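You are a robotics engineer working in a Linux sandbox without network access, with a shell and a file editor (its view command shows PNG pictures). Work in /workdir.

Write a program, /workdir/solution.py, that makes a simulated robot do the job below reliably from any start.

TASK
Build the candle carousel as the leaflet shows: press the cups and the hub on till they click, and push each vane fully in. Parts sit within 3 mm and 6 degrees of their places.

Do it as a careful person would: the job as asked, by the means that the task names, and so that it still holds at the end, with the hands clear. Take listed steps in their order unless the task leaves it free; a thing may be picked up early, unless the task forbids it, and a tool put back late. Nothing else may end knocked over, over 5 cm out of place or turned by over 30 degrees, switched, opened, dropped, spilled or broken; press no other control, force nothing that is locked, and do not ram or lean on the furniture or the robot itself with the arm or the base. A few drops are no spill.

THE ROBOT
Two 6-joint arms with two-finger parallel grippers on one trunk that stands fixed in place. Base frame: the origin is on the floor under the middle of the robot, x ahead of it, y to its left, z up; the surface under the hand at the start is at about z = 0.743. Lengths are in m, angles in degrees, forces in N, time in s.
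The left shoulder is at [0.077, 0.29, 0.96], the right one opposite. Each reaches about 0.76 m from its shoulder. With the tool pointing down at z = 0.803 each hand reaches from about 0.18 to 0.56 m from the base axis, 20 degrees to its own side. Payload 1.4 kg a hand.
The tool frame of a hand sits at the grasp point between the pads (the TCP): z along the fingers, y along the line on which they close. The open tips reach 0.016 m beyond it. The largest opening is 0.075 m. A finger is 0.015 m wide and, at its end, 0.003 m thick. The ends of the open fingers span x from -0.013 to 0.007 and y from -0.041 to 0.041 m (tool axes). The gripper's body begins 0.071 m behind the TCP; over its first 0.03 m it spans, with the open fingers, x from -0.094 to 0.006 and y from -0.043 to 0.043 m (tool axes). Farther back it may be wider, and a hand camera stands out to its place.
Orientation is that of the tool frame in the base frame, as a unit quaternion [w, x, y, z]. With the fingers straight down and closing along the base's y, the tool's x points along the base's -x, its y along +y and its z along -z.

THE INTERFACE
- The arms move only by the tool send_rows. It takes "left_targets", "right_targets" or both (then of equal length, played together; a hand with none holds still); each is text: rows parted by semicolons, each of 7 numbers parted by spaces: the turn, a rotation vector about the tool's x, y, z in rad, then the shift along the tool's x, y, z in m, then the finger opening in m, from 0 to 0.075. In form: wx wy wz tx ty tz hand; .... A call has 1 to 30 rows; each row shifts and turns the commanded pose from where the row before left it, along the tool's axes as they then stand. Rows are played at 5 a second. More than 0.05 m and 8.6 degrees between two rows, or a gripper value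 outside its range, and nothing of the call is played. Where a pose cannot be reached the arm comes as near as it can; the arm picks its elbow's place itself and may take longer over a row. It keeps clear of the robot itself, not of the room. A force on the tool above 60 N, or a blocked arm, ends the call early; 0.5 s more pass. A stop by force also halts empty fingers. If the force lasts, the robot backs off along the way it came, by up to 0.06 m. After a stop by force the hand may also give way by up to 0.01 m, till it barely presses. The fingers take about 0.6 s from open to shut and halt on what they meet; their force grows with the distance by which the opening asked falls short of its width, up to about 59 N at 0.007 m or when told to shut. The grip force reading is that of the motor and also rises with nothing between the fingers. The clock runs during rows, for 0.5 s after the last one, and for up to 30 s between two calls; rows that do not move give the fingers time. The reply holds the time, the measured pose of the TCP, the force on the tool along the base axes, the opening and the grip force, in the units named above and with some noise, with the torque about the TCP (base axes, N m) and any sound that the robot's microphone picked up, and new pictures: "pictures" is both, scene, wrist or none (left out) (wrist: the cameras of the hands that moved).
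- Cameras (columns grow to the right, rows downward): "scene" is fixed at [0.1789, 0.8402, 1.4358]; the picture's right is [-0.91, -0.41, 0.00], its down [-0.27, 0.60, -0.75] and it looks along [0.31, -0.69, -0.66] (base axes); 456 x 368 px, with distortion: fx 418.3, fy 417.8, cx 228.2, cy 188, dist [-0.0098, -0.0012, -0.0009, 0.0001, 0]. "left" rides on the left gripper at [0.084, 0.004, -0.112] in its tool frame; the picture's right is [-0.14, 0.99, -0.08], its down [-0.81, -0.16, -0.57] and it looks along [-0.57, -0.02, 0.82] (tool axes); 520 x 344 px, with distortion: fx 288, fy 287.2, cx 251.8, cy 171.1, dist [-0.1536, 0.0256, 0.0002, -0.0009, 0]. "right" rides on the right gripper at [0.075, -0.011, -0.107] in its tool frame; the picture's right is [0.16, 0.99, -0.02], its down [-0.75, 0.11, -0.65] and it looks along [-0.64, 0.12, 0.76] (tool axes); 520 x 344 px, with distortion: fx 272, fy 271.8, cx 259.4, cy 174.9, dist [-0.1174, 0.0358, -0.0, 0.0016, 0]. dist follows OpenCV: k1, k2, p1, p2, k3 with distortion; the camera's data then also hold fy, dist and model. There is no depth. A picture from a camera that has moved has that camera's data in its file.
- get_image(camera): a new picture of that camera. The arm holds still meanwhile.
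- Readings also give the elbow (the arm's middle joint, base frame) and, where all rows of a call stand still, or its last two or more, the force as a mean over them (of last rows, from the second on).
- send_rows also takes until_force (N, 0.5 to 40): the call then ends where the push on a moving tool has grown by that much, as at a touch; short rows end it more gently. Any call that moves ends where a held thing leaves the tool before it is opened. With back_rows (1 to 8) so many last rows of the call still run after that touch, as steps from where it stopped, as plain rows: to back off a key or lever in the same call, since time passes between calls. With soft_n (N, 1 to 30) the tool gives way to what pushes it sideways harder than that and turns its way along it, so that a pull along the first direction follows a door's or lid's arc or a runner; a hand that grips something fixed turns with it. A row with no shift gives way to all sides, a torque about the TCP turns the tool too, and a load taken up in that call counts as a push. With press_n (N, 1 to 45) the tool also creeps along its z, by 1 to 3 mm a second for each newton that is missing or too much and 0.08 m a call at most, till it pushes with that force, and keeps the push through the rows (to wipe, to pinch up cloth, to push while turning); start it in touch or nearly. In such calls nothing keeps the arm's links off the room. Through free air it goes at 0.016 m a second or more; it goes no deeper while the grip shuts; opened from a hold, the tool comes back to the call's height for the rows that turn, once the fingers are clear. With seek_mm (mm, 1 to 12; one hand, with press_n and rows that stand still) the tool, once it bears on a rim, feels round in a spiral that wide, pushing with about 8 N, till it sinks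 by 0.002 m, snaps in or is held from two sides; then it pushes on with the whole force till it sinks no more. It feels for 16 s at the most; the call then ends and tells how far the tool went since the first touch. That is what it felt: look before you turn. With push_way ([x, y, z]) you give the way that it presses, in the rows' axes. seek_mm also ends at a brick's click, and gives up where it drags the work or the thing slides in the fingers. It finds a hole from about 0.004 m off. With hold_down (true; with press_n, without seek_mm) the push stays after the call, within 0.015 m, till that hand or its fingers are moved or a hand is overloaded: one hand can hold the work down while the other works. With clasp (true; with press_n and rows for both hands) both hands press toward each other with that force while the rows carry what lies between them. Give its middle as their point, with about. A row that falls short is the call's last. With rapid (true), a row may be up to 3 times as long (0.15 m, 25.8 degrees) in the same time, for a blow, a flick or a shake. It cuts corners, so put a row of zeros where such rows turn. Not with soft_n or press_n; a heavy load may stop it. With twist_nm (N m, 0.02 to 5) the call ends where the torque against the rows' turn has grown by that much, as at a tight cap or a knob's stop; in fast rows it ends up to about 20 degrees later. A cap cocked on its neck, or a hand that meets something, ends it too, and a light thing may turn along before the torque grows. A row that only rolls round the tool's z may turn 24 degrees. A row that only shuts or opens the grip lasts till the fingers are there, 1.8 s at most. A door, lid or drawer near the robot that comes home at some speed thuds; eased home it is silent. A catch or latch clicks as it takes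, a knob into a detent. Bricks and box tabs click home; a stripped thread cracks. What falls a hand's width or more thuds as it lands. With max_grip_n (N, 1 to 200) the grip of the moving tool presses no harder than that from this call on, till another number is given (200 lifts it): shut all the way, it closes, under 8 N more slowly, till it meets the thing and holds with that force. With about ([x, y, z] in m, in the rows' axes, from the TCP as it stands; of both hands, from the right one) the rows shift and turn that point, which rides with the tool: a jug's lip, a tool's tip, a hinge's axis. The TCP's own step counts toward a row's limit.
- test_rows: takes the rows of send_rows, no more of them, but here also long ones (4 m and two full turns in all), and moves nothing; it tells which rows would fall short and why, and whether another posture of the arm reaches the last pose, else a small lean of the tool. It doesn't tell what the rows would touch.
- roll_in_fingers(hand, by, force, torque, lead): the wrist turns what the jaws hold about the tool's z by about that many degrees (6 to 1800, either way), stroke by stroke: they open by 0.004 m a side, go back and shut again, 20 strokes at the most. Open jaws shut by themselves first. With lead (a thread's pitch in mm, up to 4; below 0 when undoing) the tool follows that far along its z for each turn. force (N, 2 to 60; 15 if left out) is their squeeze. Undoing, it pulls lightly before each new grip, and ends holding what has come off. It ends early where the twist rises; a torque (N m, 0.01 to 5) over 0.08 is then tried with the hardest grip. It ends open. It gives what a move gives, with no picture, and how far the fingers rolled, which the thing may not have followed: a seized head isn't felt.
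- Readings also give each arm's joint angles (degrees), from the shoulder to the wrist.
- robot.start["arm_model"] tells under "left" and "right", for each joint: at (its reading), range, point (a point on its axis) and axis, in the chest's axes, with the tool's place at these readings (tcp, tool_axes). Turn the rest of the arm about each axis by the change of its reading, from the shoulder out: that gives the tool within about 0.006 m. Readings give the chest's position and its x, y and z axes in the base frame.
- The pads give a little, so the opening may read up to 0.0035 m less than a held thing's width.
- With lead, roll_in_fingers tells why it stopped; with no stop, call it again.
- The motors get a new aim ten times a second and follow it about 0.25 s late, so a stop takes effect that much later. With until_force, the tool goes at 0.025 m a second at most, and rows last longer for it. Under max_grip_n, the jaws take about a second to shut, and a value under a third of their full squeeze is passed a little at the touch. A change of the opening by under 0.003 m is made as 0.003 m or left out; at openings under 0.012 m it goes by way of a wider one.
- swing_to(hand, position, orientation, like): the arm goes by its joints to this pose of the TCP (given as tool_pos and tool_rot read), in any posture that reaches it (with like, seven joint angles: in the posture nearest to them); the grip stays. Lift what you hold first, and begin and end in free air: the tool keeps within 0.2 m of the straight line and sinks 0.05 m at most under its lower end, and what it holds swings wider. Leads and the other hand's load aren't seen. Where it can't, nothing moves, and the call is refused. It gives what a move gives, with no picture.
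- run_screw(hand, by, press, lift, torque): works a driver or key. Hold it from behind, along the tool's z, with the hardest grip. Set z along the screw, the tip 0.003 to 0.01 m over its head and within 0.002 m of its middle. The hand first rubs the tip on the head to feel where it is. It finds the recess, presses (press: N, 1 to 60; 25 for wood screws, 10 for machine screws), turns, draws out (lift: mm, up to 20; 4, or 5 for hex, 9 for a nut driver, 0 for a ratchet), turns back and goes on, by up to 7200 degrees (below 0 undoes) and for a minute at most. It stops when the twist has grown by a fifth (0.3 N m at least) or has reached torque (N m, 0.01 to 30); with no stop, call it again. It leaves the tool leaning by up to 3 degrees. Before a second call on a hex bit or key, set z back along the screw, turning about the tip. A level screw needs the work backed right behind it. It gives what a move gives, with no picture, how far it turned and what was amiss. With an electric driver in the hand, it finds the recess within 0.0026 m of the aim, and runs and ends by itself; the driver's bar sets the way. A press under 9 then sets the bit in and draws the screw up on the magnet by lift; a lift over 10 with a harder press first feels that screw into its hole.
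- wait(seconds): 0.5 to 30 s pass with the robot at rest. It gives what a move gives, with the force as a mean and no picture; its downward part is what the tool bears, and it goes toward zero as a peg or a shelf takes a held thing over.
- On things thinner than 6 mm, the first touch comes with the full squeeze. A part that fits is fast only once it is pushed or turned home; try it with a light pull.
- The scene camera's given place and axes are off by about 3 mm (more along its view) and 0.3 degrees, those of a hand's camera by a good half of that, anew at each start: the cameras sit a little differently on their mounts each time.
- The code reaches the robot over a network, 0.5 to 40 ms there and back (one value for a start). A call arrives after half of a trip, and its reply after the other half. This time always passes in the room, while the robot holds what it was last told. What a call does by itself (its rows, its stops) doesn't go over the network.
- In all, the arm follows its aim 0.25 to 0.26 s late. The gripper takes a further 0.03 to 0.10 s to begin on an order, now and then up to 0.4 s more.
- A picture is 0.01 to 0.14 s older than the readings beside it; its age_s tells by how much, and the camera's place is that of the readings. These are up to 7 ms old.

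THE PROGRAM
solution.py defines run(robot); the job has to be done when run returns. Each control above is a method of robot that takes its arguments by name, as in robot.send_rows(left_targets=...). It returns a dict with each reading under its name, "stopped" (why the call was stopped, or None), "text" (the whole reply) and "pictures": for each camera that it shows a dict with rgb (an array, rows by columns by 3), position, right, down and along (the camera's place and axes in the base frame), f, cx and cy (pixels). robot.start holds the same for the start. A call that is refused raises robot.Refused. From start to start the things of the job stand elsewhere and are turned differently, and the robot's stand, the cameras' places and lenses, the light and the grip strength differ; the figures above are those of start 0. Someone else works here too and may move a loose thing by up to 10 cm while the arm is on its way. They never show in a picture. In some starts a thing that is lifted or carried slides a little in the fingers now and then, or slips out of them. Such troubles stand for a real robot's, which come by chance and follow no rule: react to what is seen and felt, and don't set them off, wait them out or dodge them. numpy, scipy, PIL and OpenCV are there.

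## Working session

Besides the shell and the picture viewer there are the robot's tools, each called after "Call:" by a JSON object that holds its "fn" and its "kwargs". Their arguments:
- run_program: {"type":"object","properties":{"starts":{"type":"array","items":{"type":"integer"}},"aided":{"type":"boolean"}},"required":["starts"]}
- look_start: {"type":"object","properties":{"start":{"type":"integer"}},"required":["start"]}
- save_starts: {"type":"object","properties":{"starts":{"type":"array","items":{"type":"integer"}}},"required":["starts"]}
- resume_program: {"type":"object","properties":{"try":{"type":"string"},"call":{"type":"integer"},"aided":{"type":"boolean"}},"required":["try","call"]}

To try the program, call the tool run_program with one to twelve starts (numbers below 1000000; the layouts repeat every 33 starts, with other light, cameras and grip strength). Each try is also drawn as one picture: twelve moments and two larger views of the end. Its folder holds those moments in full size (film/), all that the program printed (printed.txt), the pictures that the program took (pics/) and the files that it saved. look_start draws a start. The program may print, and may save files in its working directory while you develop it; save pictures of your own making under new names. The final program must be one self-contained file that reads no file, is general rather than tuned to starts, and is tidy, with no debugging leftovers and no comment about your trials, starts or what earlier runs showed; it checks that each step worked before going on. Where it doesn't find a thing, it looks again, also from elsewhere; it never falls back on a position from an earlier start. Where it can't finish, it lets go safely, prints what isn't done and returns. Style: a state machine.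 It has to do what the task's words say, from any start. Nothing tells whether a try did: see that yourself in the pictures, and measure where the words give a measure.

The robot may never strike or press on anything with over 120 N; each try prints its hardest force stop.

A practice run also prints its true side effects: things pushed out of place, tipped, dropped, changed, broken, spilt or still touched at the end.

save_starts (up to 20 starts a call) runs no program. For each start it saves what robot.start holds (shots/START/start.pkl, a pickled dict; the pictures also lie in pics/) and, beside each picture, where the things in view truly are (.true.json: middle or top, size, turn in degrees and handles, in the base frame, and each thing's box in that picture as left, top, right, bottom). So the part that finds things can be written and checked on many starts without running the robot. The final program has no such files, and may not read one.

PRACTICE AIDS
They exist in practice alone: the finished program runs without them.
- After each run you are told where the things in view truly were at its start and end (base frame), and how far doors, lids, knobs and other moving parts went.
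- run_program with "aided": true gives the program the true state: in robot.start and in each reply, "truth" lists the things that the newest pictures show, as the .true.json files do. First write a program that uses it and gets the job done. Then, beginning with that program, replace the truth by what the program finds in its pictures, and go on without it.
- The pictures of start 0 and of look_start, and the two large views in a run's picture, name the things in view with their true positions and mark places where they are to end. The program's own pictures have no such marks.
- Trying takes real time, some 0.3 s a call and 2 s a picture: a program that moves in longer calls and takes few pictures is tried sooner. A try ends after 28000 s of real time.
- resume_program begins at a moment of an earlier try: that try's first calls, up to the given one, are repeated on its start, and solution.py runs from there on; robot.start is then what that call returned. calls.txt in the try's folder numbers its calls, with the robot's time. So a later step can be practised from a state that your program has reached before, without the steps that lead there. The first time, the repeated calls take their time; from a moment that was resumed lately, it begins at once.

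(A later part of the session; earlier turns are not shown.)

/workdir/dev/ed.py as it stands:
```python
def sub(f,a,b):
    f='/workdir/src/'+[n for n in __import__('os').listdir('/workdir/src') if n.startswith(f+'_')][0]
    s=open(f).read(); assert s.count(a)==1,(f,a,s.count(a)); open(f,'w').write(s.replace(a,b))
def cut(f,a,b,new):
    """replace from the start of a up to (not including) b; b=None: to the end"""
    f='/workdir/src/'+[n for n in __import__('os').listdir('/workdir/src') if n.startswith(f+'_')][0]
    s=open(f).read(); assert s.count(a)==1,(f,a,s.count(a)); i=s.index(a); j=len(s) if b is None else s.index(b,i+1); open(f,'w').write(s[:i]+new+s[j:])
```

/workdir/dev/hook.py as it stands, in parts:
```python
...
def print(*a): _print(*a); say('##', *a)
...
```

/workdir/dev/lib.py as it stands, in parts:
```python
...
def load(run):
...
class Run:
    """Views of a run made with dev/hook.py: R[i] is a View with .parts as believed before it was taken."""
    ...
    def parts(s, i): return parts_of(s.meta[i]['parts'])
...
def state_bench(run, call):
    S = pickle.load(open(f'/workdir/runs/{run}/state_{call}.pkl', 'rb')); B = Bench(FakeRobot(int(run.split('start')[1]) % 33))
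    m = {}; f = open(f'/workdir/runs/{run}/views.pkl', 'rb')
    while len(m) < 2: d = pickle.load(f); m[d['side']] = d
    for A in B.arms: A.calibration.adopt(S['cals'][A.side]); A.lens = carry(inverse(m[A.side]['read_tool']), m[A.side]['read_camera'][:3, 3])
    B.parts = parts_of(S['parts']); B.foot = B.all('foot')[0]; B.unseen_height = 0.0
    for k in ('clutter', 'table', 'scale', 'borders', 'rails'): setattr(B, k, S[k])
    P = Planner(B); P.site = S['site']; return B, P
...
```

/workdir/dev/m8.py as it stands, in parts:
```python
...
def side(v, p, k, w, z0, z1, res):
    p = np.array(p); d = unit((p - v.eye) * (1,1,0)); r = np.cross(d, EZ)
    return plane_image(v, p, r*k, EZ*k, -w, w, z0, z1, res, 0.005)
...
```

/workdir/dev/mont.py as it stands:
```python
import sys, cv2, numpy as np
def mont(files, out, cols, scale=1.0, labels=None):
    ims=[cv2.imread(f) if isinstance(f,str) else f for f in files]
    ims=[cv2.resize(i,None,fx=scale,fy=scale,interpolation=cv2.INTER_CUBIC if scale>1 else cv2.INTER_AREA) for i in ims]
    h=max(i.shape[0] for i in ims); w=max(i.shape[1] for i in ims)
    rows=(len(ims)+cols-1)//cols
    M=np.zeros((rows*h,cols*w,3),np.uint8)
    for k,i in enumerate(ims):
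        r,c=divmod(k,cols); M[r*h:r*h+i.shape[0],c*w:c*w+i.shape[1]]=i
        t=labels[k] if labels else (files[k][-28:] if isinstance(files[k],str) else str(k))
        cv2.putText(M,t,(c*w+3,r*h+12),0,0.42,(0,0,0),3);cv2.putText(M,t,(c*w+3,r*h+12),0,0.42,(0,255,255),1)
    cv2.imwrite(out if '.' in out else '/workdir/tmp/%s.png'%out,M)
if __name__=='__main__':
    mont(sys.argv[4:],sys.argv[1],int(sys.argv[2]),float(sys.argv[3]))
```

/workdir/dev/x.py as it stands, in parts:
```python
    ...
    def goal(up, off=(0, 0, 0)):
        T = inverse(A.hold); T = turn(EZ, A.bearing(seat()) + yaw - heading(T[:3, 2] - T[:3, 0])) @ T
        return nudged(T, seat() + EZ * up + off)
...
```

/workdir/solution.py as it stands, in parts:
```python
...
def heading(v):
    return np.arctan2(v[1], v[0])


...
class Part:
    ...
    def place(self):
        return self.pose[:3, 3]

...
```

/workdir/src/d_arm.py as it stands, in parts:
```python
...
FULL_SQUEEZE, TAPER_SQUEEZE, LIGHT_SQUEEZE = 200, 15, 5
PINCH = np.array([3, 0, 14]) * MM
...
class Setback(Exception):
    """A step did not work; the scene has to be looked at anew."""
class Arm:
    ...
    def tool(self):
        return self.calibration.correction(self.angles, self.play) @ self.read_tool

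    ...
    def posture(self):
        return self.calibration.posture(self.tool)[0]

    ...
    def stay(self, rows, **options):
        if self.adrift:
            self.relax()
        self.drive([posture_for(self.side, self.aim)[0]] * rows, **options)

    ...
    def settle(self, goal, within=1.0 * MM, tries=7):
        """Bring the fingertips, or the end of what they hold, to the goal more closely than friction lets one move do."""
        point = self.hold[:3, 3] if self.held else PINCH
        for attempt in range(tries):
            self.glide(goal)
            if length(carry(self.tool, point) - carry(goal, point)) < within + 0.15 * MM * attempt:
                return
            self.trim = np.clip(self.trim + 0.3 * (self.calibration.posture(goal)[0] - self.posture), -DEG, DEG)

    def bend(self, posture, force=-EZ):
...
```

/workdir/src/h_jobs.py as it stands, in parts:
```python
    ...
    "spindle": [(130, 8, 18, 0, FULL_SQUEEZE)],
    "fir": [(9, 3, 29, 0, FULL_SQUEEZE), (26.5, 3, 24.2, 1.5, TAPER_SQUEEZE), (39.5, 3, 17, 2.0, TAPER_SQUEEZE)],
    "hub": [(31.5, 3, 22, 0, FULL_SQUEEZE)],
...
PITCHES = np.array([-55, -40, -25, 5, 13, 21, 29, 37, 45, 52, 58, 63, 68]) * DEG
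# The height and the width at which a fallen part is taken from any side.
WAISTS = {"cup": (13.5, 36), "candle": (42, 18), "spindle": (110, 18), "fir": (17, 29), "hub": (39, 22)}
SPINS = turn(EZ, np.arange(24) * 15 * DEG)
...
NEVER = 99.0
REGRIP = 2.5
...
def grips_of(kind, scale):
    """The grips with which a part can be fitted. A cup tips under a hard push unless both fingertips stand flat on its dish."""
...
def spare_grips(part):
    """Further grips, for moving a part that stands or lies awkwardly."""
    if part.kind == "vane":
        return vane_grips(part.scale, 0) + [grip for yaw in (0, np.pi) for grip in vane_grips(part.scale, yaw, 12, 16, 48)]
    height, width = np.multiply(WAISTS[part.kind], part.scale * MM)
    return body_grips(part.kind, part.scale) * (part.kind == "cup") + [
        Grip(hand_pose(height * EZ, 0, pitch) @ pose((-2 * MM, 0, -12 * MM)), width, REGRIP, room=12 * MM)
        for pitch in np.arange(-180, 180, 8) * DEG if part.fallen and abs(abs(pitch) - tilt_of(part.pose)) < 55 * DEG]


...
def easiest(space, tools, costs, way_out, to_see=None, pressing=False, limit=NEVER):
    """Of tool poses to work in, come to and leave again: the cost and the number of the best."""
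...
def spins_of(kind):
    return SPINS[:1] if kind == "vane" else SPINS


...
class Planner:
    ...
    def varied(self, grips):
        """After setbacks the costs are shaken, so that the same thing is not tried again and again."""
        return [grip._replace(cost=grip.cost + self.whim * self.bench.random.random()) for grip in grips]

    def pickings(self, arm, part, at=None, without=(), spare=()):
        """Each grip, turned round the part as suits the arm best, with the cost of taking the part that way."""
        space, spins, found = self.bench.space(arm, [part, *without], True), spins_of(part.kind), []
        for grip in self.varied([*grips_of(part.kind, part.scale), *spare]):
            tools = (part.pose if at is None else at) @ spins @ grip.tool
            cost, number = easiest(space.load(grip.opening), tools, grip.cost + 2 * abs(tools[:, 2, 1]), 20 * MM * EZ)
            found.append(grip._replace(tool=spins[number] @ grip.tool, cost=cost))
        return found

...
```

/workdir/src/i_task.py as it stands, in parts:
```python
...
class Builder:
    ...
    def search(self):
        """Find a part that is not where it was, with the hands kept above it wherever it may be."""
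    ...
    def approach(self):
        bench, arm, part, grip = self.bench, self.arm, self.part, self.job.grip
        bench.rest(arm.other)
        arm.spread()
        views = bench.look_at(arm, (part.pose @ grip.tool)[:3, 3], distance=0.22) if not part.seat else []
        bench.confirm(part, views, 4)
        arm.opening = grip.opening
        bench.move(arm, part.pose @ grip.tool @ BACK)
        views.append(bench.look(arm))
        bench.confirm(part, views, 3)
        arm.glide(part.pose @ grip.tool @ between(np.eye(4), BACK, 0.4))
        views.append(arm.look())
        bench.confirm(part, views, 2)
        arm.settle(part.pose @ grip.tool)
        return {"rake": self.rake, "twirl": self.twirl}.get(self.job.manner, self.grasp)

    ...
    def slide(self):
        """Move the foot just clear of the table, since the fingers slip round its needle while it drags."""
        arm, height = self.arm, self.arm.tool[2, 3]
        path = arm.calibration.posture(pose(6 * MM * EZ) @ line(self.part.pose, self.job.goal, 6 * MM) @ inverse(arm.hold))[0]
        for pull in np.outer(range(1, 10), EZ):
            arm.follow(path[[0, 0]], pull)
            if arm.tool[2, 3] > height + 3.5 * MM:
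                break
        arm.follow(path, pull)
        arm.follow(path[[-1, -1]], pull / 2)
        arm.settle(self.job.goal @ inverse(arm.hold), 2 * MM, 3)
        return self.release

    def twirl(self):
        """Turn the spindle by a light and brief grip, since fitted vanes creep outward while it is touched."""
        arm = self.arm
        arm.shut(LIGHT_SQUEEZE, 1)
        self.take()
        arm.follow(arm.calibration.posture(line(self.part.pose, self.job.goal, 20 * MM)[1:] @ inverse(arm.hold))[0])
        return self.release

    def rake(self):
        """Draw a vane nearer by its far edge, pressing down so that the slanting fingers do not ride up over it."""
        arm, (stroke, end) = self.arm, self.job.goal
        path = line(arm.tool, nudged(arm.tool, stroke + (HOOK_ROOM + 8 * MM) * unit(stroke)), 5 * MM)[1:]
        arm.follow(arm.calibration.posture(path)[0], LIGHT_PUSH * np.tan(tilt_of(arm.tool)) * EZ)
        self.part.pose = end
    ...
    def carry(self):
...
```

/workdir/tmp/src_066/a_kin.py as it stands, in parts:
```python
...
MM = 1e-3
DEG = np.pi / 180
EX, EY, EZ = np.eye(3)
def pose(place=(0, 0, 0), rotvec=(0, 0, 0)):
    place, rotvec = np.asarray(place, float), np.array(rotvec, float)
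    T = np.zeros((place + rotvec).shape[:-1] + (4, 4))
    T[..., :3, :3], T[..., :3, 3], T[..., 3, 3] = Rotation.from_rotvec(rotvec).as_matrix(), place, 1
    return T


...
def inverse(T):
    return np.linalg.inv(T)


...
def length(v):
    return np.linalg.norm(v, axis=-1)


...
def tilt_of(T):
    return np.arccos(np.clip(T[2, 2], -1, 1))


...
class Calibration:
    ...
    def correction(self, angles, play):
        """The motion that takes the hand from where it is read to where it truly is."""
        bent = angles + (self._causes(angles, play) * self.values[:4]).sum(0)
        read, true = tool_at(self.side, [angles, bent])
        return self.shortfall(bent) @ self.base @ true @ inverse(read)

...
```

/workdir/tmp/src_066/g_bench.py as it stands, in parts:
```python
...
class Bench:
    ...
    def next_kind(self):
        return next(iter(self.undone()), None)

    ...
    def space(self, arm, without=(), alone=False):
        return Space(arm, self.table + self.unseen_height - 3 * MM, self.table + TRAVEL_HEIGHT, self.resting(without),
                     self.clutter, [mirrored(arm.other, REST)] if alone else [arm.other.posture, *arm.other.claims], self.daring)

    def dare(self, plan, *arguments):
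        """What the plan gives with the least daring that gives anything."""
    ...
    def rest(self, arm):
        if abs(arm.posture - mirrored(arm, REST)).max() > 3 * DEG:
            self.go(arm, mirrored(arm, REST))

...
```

```bash
cd /workdir; for d in runs/066_* runs/063_*; do echo $d $(ls -l --time-style=+%H:%M -tr $d/state_*.pkl | sed -n '1p;$p' | awk '{print $6}'); done; cd dev; cat > _e.py <<'E'
from ed import *
sub('h','(26.5, 3, 24.2, 1.5, TAPER_SQUEEZE), (39.5, 3, 17, 2.0, TAPER_SQUEEZE)','(26.5, 3, 24.2, 3.2, TAPER_SQUEEZE), (39.5, 3, 17, 4.0, TAPER_SQUEEZE)')
sub('h','''# The height and the width at which a fallen part is taken from any side.
WAISTS = {"cup": (13.5, 36), "candle": (42, 18), "spindle": (110, 18), "fir": (17, 29), "hub": (39, 22)}''',
'''# The height, the reach past the axis and the width at which a fallen part is taken from any side.
WAISTS = {"cup": (13.7, 4, 36), "candle": (42, 4, 18), "spindle": (110, 4, 18), "fir": (15.5, 7, 29), "hub": (39, 4, 22)}''')
sub('h','''    height, width = np.multiply(WAISTS[part.kind], part.scale * MM)
''','''    height, past, width = np.multiply(WAISTS[part.kind], part.scale * MM)
    squeeze = TAPER_SQUEEZE if part.kind == "fir" else FULL_SQUEEZE
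''')
sub('h','pose((-2 * MM, 0, -12 * MM)), width, REGRIP, room=12 * MM)','pose((-2 * MM, 0, past - 16 * MM)), width, REGRIP, squeeze, 12 * MM)')
sub('i','''        arm.settle(part.pose @ grip.tool)
        return {''','''        if arm.settle(part.pose @ grip.tool) > 7 * MM and self.job.manner == "carry":
            raise Setback(f"the hand does not get to the {part.kind}")
        return {''')
sub('d','''more closely than friction lets one move do."""''','''more closely than friction lets one move do.

        Tells how far from it they stay.
        """''')
sub('d','''            if length(carry(self.tool, point) - carry(goal, point)) < within + 0.15 * MM * attempt:
                return
            self.trim = np.clip(self.trim + 0.3 * (self.calibration.posture(goal)[0] - self.posture), -DEG, DEG)
''','''            miss = length(carry(self.tool, point) - carry(goal, point))
            if miss < within + 0.15 * MM * attempt:
                break
            self.trim = np.clip(self.trim + 0.3 * (self.calibration.posture(goal)[0] - self.posture), -DEG, DEG)
        return miss
''')
E
python _e.py; cat > _a.py <<'E'
from lib import *
def tell(j):
    T=j.part.pose@j.grip.tool; G=j.goal.pose if j.manner=='carry' else j.goal
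    return '%s %s %s %s -> %s pitch %.0f cost %.1f width %.0f'%(j.manner,j.arm.side,j.part.kind,(j.part.place*1000).round(),(G[:3,3]*1000).round(),np.arccos(-T[2,2])/DEG,j.grip.cost,j.grip.width*1000)
import re
for run,pat in (('066_start132','fir \[320.5'),('066_start132','fir \[328.2'),('066_start135','fir \[307.2'),('066_start133','fir \[ ?352.1'),('054_start113','fir \[ ?760.8'),('063_start152','fir \[ ?539.5')):
    c=[int(re.search(r' c(\d+)',l)[1]) for l in open(f'/workdir/runs/{run}/dev.txt') if 'JOB' in l and re.search(pat,l)][0]
    B,P=state_bench(run,c); print(run,c)
    for A in B.arms: B.rest(A)
    for _ in range(5):
        t=time.time(); j=B.dare(P.next_job,'fir')
        print('   ',j and tell(j),'daring',B.daring,'%.0fs'%(time.time()-t),flush=True)
        if not j or j.manner=='carry' and j.goal.base: break
        j.part.pose=j.goal.pose if j.manner=='carry' else j.goal; j.part.shifts+=j.manner=='carry'
E
OMP_NUM_THREADS=1 timeout 550 python _a.py 2>&1 | grep -v Warn
```

```text
runs/066_start132 06:38 07:38
runs/066_start133 06:38 07:27
runs/066_start134 06:38 07:28
runs/066_start135 06:38 07:27
runs/063_start120 03:11 04:03
runs/063_start121 03:12 04:06
runs/063_start123 03:11 03:39
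runs/063_start126 03:11 03:51
runs/063_start152 03:12 04:18
runs/063_start155 03:11 04:03
runs/063_start157 03:12 04:04
runs/063_start170 03:11 04:37
  for run,pat in (('066_start132','fir \[320.5'),('066_start132','fir \[328.2'),('066_start135','fir \[307.2'),('066_start133','fir \[ ?352.1'),('054_start113','fir \[ ?760.8'),('063_start152','fir \[ ?539.5')):
  for run,pat in (('066_start132','fir \[320.5'),('066_start132','fir \[328.2'),('066_start135','fir \[307.2'),('066_start133','fir \[ ?352.1'),('054_start113','fir \[ ?760.8'),('063_start152','fir \[ ?539.5')):
  for run,pat in (('066_start132','fir \[320.5'),('066_start132','fir \[328.2'),('066_start135','fir \[307.2'),('066_start133','fir \[ ?352.1'),('054_start113','fir \[ ?760.8'),('063_start152','fir \[ ?539.5')):
  for run,pat in (('066_start132','fir \[320.5'),('066_start132','fir \[328.2'),('066_start135','fir \[307.2'),('066_start133','fir \[ ?352.1'),('054_start113','fir \[ ?760.8'),('063_start152','fir \[ ?539.5')):
  for run,pat in (('066_start132','fir \[320.5'),('066_start132','fir \[328.2'),('066_start135','fir \[307.2'),('066_start133','fir \[ ?352.1'),('054_start113','fir \[ ?760.8'),('063_start152','fir \[ ?539.5')):
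  for run,pat in (('066_start132','fir \[320.5'),('066_start132','fir \[328.2'),('066_start135','fir \[307.2'),('066_start133','fir \[ ?352.1'),('054_start113','fir \[ ?760.8'),('063_start152','fir \[ ?539.5')):
066_start132 796
    twirl right spindle [445.  41. 762.] -> [445.  41. 762.] pitch 28 cost 0.0 width 17 daring 0.0 14s
    carry left fir [321.  12. 744.] -> [457.  80. 769.] pitch 5 cost 1.3 width 27 daring 0.0 4s
066_start132 835
    carry right fir [328.  -6. 761.] -> [ 470. -210.  744.] pitch 42 cost 6.8 width 16 daring 0.0 19s
    twirl right spindle [445.  41. 762.] -> [445.  41. 762.] pitch 28 cost 0.0 width 17 daring 0.0 7s
    twirl right spindle [445.  41. 762.] -> [445.  41. 762.] pitch 28 cost 0.0 width 17 daring 0.0 5s
    carry left fir [ 470. -210.  744.] -> [417.  71. 770.] pitch 52 cost 0.2 width 27 daring 0.0 1s
066_start135 741
    twirl left spindle [460. -23. 770.] -> [460. -23. 770.] pitch 28 cost 0.0 width 19 daring 0.0 6s
    carry left fir [307. -52. 748.] -> [480.  17. 778.] pitch 45 cost 0.3 width 30 daring 0.0 2s
066_start133 747
    twirl right spindle [402.  16. 769.] -> [402.  16. 769.] pitch 29 cost 0.0 width 18 daring 0.0 20s
    carry left fir [378. 334. 744.] -> [363.  34. 778.] pitch 45 cost 0.2 width 29 daring 0.0 7s
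054_start113 831
    carry right fir [761. -59. 752.] -> [390. 190. 750.] pitch 68 cost 5.6 width 17 daring 0.0 15s
    twirl left spindle [441. -81. 776.] -> [441. -81. 776.] pitch 29 cost 0.0 width 18 daring 0.0 9s
    carry left fir [390. 190. 750.] -> [448. -39. 785.] pitch 45 cost 0.2 width 29 daring 0.0 1s
063_start152 755
    carry left fir [539. 476. 739.] -> [435. -87. 769.] pitch 52 cost 0.2 width 29 daring 0.0 9s
```

```bash
cd /workdir; cd dev; cat > _a.py <<'E'
from lib import *
R=Run('066_start132'); ims=[]
for i in (168,177,186,195,204,213,222):
    v=R[i]; tool=v.calibration.correction(v.angles,v.play)@v.read_tool; P=R.parts(i); f=[p for p in P if p.kind=='fir' and not p.seat][0]
    goal=tool@pose(18*MM*EZ); L=inverse(f.pose)@goal
    print(i,'open %.1f'%(v.width*1000),'pinch in fir',(carry(L,PINCH)*1000/f.scale).round(1),'z axis',L[:3,2].round(2),'x axis',L[:3,0].round(2),'world z',goal[:3,2].round(2),'x',goal[:3,0].round(2),'pinch h %.1f'%((carry(goal,PINCH)[2]-R.S['table'])*1000),(v.angles/DEG).round())
E
OMP_NUM_THREADS=1 python _a.py
```

```text
168 open 34.5 pinch in fir [-0.7  0.6 42.5] z axis [ 0.42 -0.73 -0.53] x axis [-0.27  0.46 -0.84] world z [ 0.42 -0.73 -0.53] x [-0.27  0.46 -0.84] pinch h 40.0 [-41.  19.  65. -50. -17.  14.]
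177 open 34.5 pinch in fir [ 2.7 -1.2 44.6] z axis [ 0.89 -0.   -0.45] x axis [-0.45  0.   -0.89] world z [-0.22  0.63 -0.75] x [-0.23  0.71  0.66] pinch h 3.1 [16. 47. 21. 28. 42. 85.]
186 open 33.0 pinch in fir [ 0.7 -1.4 44.7] z axis [ 0.82 -0.   -0.57] x axis [ 0.57 -0.    0.82] world z [-0.41  0.65 -0.64] x [ 0.42 -0.49 -0.77] pinch h 5.2 [  24.   45.    9.   50.   50. -111.]
195 open 35.5 pinch in fir [ 0.8 -0.4 44.3] z axis [ 0.86 -0.23 -0.45] x axis [-0.43  0.12 -0.89] world z [-0.36  0.56 -0.74] x [-0.33  0.67  0.67] pinch h 4.3 [20. 52.  9. 43. 41. 77.]
204 open 35.7 pinch in fir [ 0.2 -0.5 43.9] z axis [ 0.79  0.21 -0.57] x axis [0.55 0.15 0.82] world z [-0.43  0.63 -0.64] x [ 0.45 -0.47 -0.76] pinch h 6.3 [  27.   43.   12.   46.   50. -109.]
213 open 35.7 pinch in fir [ 1.3  0.  44.2] z axis [ 0.82 -0.   -0.57] x axis [0.57 0.   0.82] world z [-0.52  0.56 -0.64] x [ 0.44 -0.47 -0.77] pinch h 4.9 [  31.   49.    2.   57.   49. -111.]
222 open 45.0 pinch in fir [ 0.3  0.2 14.5] z axis [ 0.93  0.   -0.37] x axis [-0.37 -0.   -0.93] world z [-0.31  0.55 -0.78] x [-0.62  0.5   0.6 ] pinch h 13.7 [31. 45. 18. 28. 40. 74.]
```

```bash
cd /workdir/dev; cat > _e.py <<'E'
from ed import *
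sub('h','(26.5, 3, 24.2, 3.2, TAPER_SQUEEZE), (39.5, 3, 17, 4.0, TAPER_SQUEEZE)','(24.5, 5, 24.2, 3.2, TAPER_SQUEEZE), (38, 5, 17, 4.5, TAPER_SQUEEZE)')
sub('h','''# The height, the reach past the axis and the width at which a fallen part is taken from any side.
WAISTS = {"cup": (13.7, 4, 36), "candle": (42, 4, 18), "spindle": (110, 4, 18), "fir": (15.5, 7, 29), "hub": (39, 4, 22)}''','''# The height and the width at which a fallen part is taken from any side.
WAISTS = {"cup": (13.7, 36), "candle": (42, 18), "spindle": (110, 18), "fir": (16, 29), "hub": (39, 22)}''')
sub('h','''    height, past, width = np.multiply(WAISTS[part.kind], part.scale * MM)
    squeeze = TAPER_SQUEEZE if part.kind == "fir" else FULL_SQUEEZE
''','''    height, width = np.multiply(WAISTS[part.kind], part.scale * MM)
''')
sub('h','pose((-2 * MM, 0, past - 16 * MM)), width, REGRIP, squeeze, 12 * MM)','pose((-2 * MM, 0, -12 * MM)), width, REGRIP, room=12 * MM)')
sub('h','''        space, spins, found = self.bench.space(arm, [part, *without], True), spins_of(part.kind), []
        for grip in self.varied([*grips_of(part.kind, part.scale), *spare]):
            tools = (part.pose if at is None else at) @ spins @ grip.tool
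            cost, number = easiest(space.load(grip.opening), tools, grip.cost + 2 * abs(tools[:, 2, 1]), 20 * MM * EZ)
''','''        space, spins, found = self.bench.space(arm, [part, *without], True), spins_of(part.kind), []
        at = part.pose if at is None else at
        for grip in self.varied([*grips_of(part.kind, part.scale), *spare]):
            tools, slips = at @ spins @ grip.tool, grip.squeeze == TAPER_SQUEEZE and tilt_of(at) > 20 * DEG
            cost, number = easiest(space.load(grip.opening), tools, grip.cost + 2 * abs(tools[:, 2, 1]) + NEVER * slips, 20 * MM * EZ)
''')
E
python _e.py; cat > pj.py <<'E'
from lib import *
import re
def tell(j):
    T=j.part.pose@j.grip.tool; G=j.goal.pose if j.manner=='carry' else j.goal[1] if j.manner=='rake' else j.goal
    return '%s %s %s %s -> %s tilt %.0f pitch %.0f cost %.1f width %.0f'%(j.manner,j.arm.side,j.part.kind,(j.part.place*1000).round(),(G[:3,3]*1000).round(),tilt_of(G)/DEG,np.arccos(-T[2,2])/DEG,j.grip.cost,j.grip.width*1000)
def plan(B,P,kind):
    for A in B.arms: B.rest(A)
    for _ in range(6):
        t=time.time(); j=B.dare(P.next_job,kind)
        print('   ',j and tell(j),'daring',B.daring,'%.0fs'%(time.time()-t),flush=True)
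        if not j or j.manner=='carry' and j.goal.base: break
        j.part.pose=j.goal.pose if j.manner=='carry' else j.goal[1] if j.manner=='rake' else j.goal; j.part.shifts+=j.manner=='carry'
if __name__=='__main__':
  for run,pat in zip(sys.argv[1::2],sys.argv[2::2]):
    l=[l for l in open(f'/workdir/runs/{run}/dev.txt') if 'JOB' in l and pat in l.split('->')[0]][0]; c=int(re.search(r' c(\d+)',l)[1])
    B,P=state_bench(run,c); print(run,c); plan(B,P,B.next_kind())
E
OMP_NUM_THREADS=1 timeout 550 python pj.py 066_start132 '[328.2' 054_start113 '760.8' 054_start112 '720.7' 054_start114 '734.4'
```

```text
066_start132 835
    carry right fir [328.  -6. 761.] -> [ 469. -188.  763.] tilt 105 pitch 39 cost 3.3 width 27 daring 0.002 37s
    twirl right spindle [445.  41. 762.] -> [445.  41. 762.] tilt 2 pitch 28 cost 0.0 width 17 daring 0.0 3s
    twirl right spindle [445.  41. 762.] -> [445.  41. 762.] tilt 2 pitch 28 cost 0.0 width 17 daring 0.0 2s
    carry right fir [ 469. -188.  763.] -> [434.   2. 770.] tilt 2 pitch 42 cost 0.8 width 27 daring 0.0 0s
054_start113 831
    carry right fir [761. -59. 752.] -> [390. 190. 750.] tilt 0 pitch 68 cost 6.5 width 17 daring 0.0 15s
    twirl left spindle [441. -81. 776.] -> [441. -81. 776.] tilt 1 pitch 29 cost 0.0 width 18 daring 0.0 9s
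    carry left fir [390. 190. 750.] -> [448. -39. 785.] tilt 1 pitch 45 cost 0.2 width 29 daring 0.0 1s
054_start112 757
    carry right fir [721. -27. 753.] -> [ 360. -180.  752.] tilt 0 pitch 58 cost 4.0 width 24 daring 0.0 16s
    twirl right spindle [425.   5. 774.] -> [425.   5. 774.] tilt 1 pitch 29 cost 0.0 width 18 daring 0.0 10s
    carry left fir [ 360. -180.  752.] -> [447.  40. 782.] tilt 1 pitch 45 cost 0.2 width 28 daring 0.0 2s
054_start114 786
    twirl left spindle [ 402. -116.  771.] -> [ 402. -116.  771.] tilt 2 pitch 28 cost 0.0 width 19 daring 0.0 2s
    carry left fir [734. 315. 745.] -> [401. -72. 780.] tilt 2 pitch 52 cost 1.2 width 30 daring 0.0 0s
```

```bash
cd /workdir/dev; cat > _a.py <<'E'
from lib import *
for d in sorted(glob.glob('/workdir/runs/066_*')+glob.glob('/workdir/runs/063_start15*')):
    out={k:[] for k in ('foot','spindle','hub')}
    for f in sorted(glob.glob(d+'/state_*.pkl'),key=lambda p:int(p.split('_')[-1][:-4])):
        for k,T,s,seat in pickle.load(open(f,'rb'))['parts']:
            if k in out:
                t=round(tilt_of(T)/DEG,1)
                if not out[k] or out[k][-1]!=t: out[k].append(t)
    print(d[-12:],*['%s %s'%(k,' '.join(map(str,v))) for k,v in out.items()],sep=' | ')
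E
OMP_NUM_THREADS=1 python _a.py; grep -n "def tilt_of" -A3 ../src/a_kin.py; grep -n "def nudged" -A8 ../src/a_kin.py; grep -n "def heading" -A3 ../src/a_kin.py
```

```text
063_start152 | foot 0.0 0.3 | spindle 0.0 0.3 | hub 0.0 0.3 0.5 0.6 0.5 0.6 0.7 0.6 0.5 0.4 0.6 0.7 0.6
063_start155 | foot 0.0 0.9 | spindle 0.0 0.9 | hub 0.0 0.9 0.2 0.1 0.3 0.1 0.3 0.1 0.0 0.4
063_start157 | foot 0.0 0.3 | spindle 0.0 0.3 0.5 0.6 0.9 | hub 0.0 0.9 0.4 0.5 0.4 0.3 0.4 0.5
066_start132 | foot 0.0 1.7 1.6 | spindle 0.0 1.6 1.1 0.6 | hub 0.0 0.6 0.2 0.3 0.5 0.1 0.4 0.3 0.4 0.3 0.5
066_start133 | foot 0.0 1.3 1.9 | spindle 0.0 1.9 1.7 1.5 | hub 0.0 1.5 0.3 0.4 0.5 0.4 0.3 0.4
066_start134 | foot 0.0 0.7 | spindle 0.0 0.7 0.6 0.3 | hub 0.0 0.3 0.2 0.5 0.6 0.5 0.4 0.5 0.4 0.5
066_start135 | foot 0.0 0.8 | spindle 0.0 0.8 | hub 0.0 0.8 0.9 1.0 0.8 1.0 0.9 1.0 0.9 1.0
78:def tilt_of(T):
79-    return np.arccos(np.clip(T[2, 2], -1, 1))
80-
81-
51:def nudged(T, shift=(0, 0, 0), rotvec=(0, 0, 0)):
52-    """T shifted, and turned about its own origin, both in the axes of its parent frame."""
53-    out = pose(T[:3, 3] + shift, rotvec)
54-    out[:3, :3] = out[:3, :3] @ T[:3, :3]
55-    return out
56-
57-
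58-def between(A, B, share):
59-    return nudged(A, share * (B[:3, 3] - A[:3, 3]), share * rotvec_of(B @ inverse(A)))
70:def heading(v):
71-    return np.arctan2(v[1], v[0])
72-
73-
```

```bash
cd /workdir/dev; grep -q "def leave_at" ../src/i_task.py || { cat > _e.py <<'E'
from ed import *
sub('i','''        arm.settle(self.job.goal @ inverse(arm.hold), 2 * MM, 3)
        return self.release
''','''        arm.settle(self.job.goal @ inverse(arm.hold), 2 * MM, 3)
        self.leave_at([*self.part.place[:2], self.job.goal[2, 3]])
        return self.release
''')
sub('i','''[1:] @ inverse(arm.hold))[0])
        return self.release
''','''[1:] @ inverse(arm.hold))[0])
        self.leave_at(self.job.goal[:3, 3])
        return self.release

    def leave_at(self, place):
        """A part that was slid or twirled has turned with the hand, but does not keep the hand's lean."""
        self.arm.held, self.part.pose = None, pose(place, EZ * heading(self.part.pose[:3, 0]))
''')
E
python _e.py; }; cd ..; grep -n "leave_at" src/i_task.py; cat src/*.py dev/hook.py > solution.py; python -c "import ast;ast.parse(open('solution.py').read())"; rm -rf tmp/src_067; cp -r src tmp/src_067
```

```text
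151:        self.leave_at([*self.part.place[:2], self.job.goal[2, 3]])
160:        self.leave_at(self.job.goal[:3, 3])
163:    def leave_at(self, place):
```

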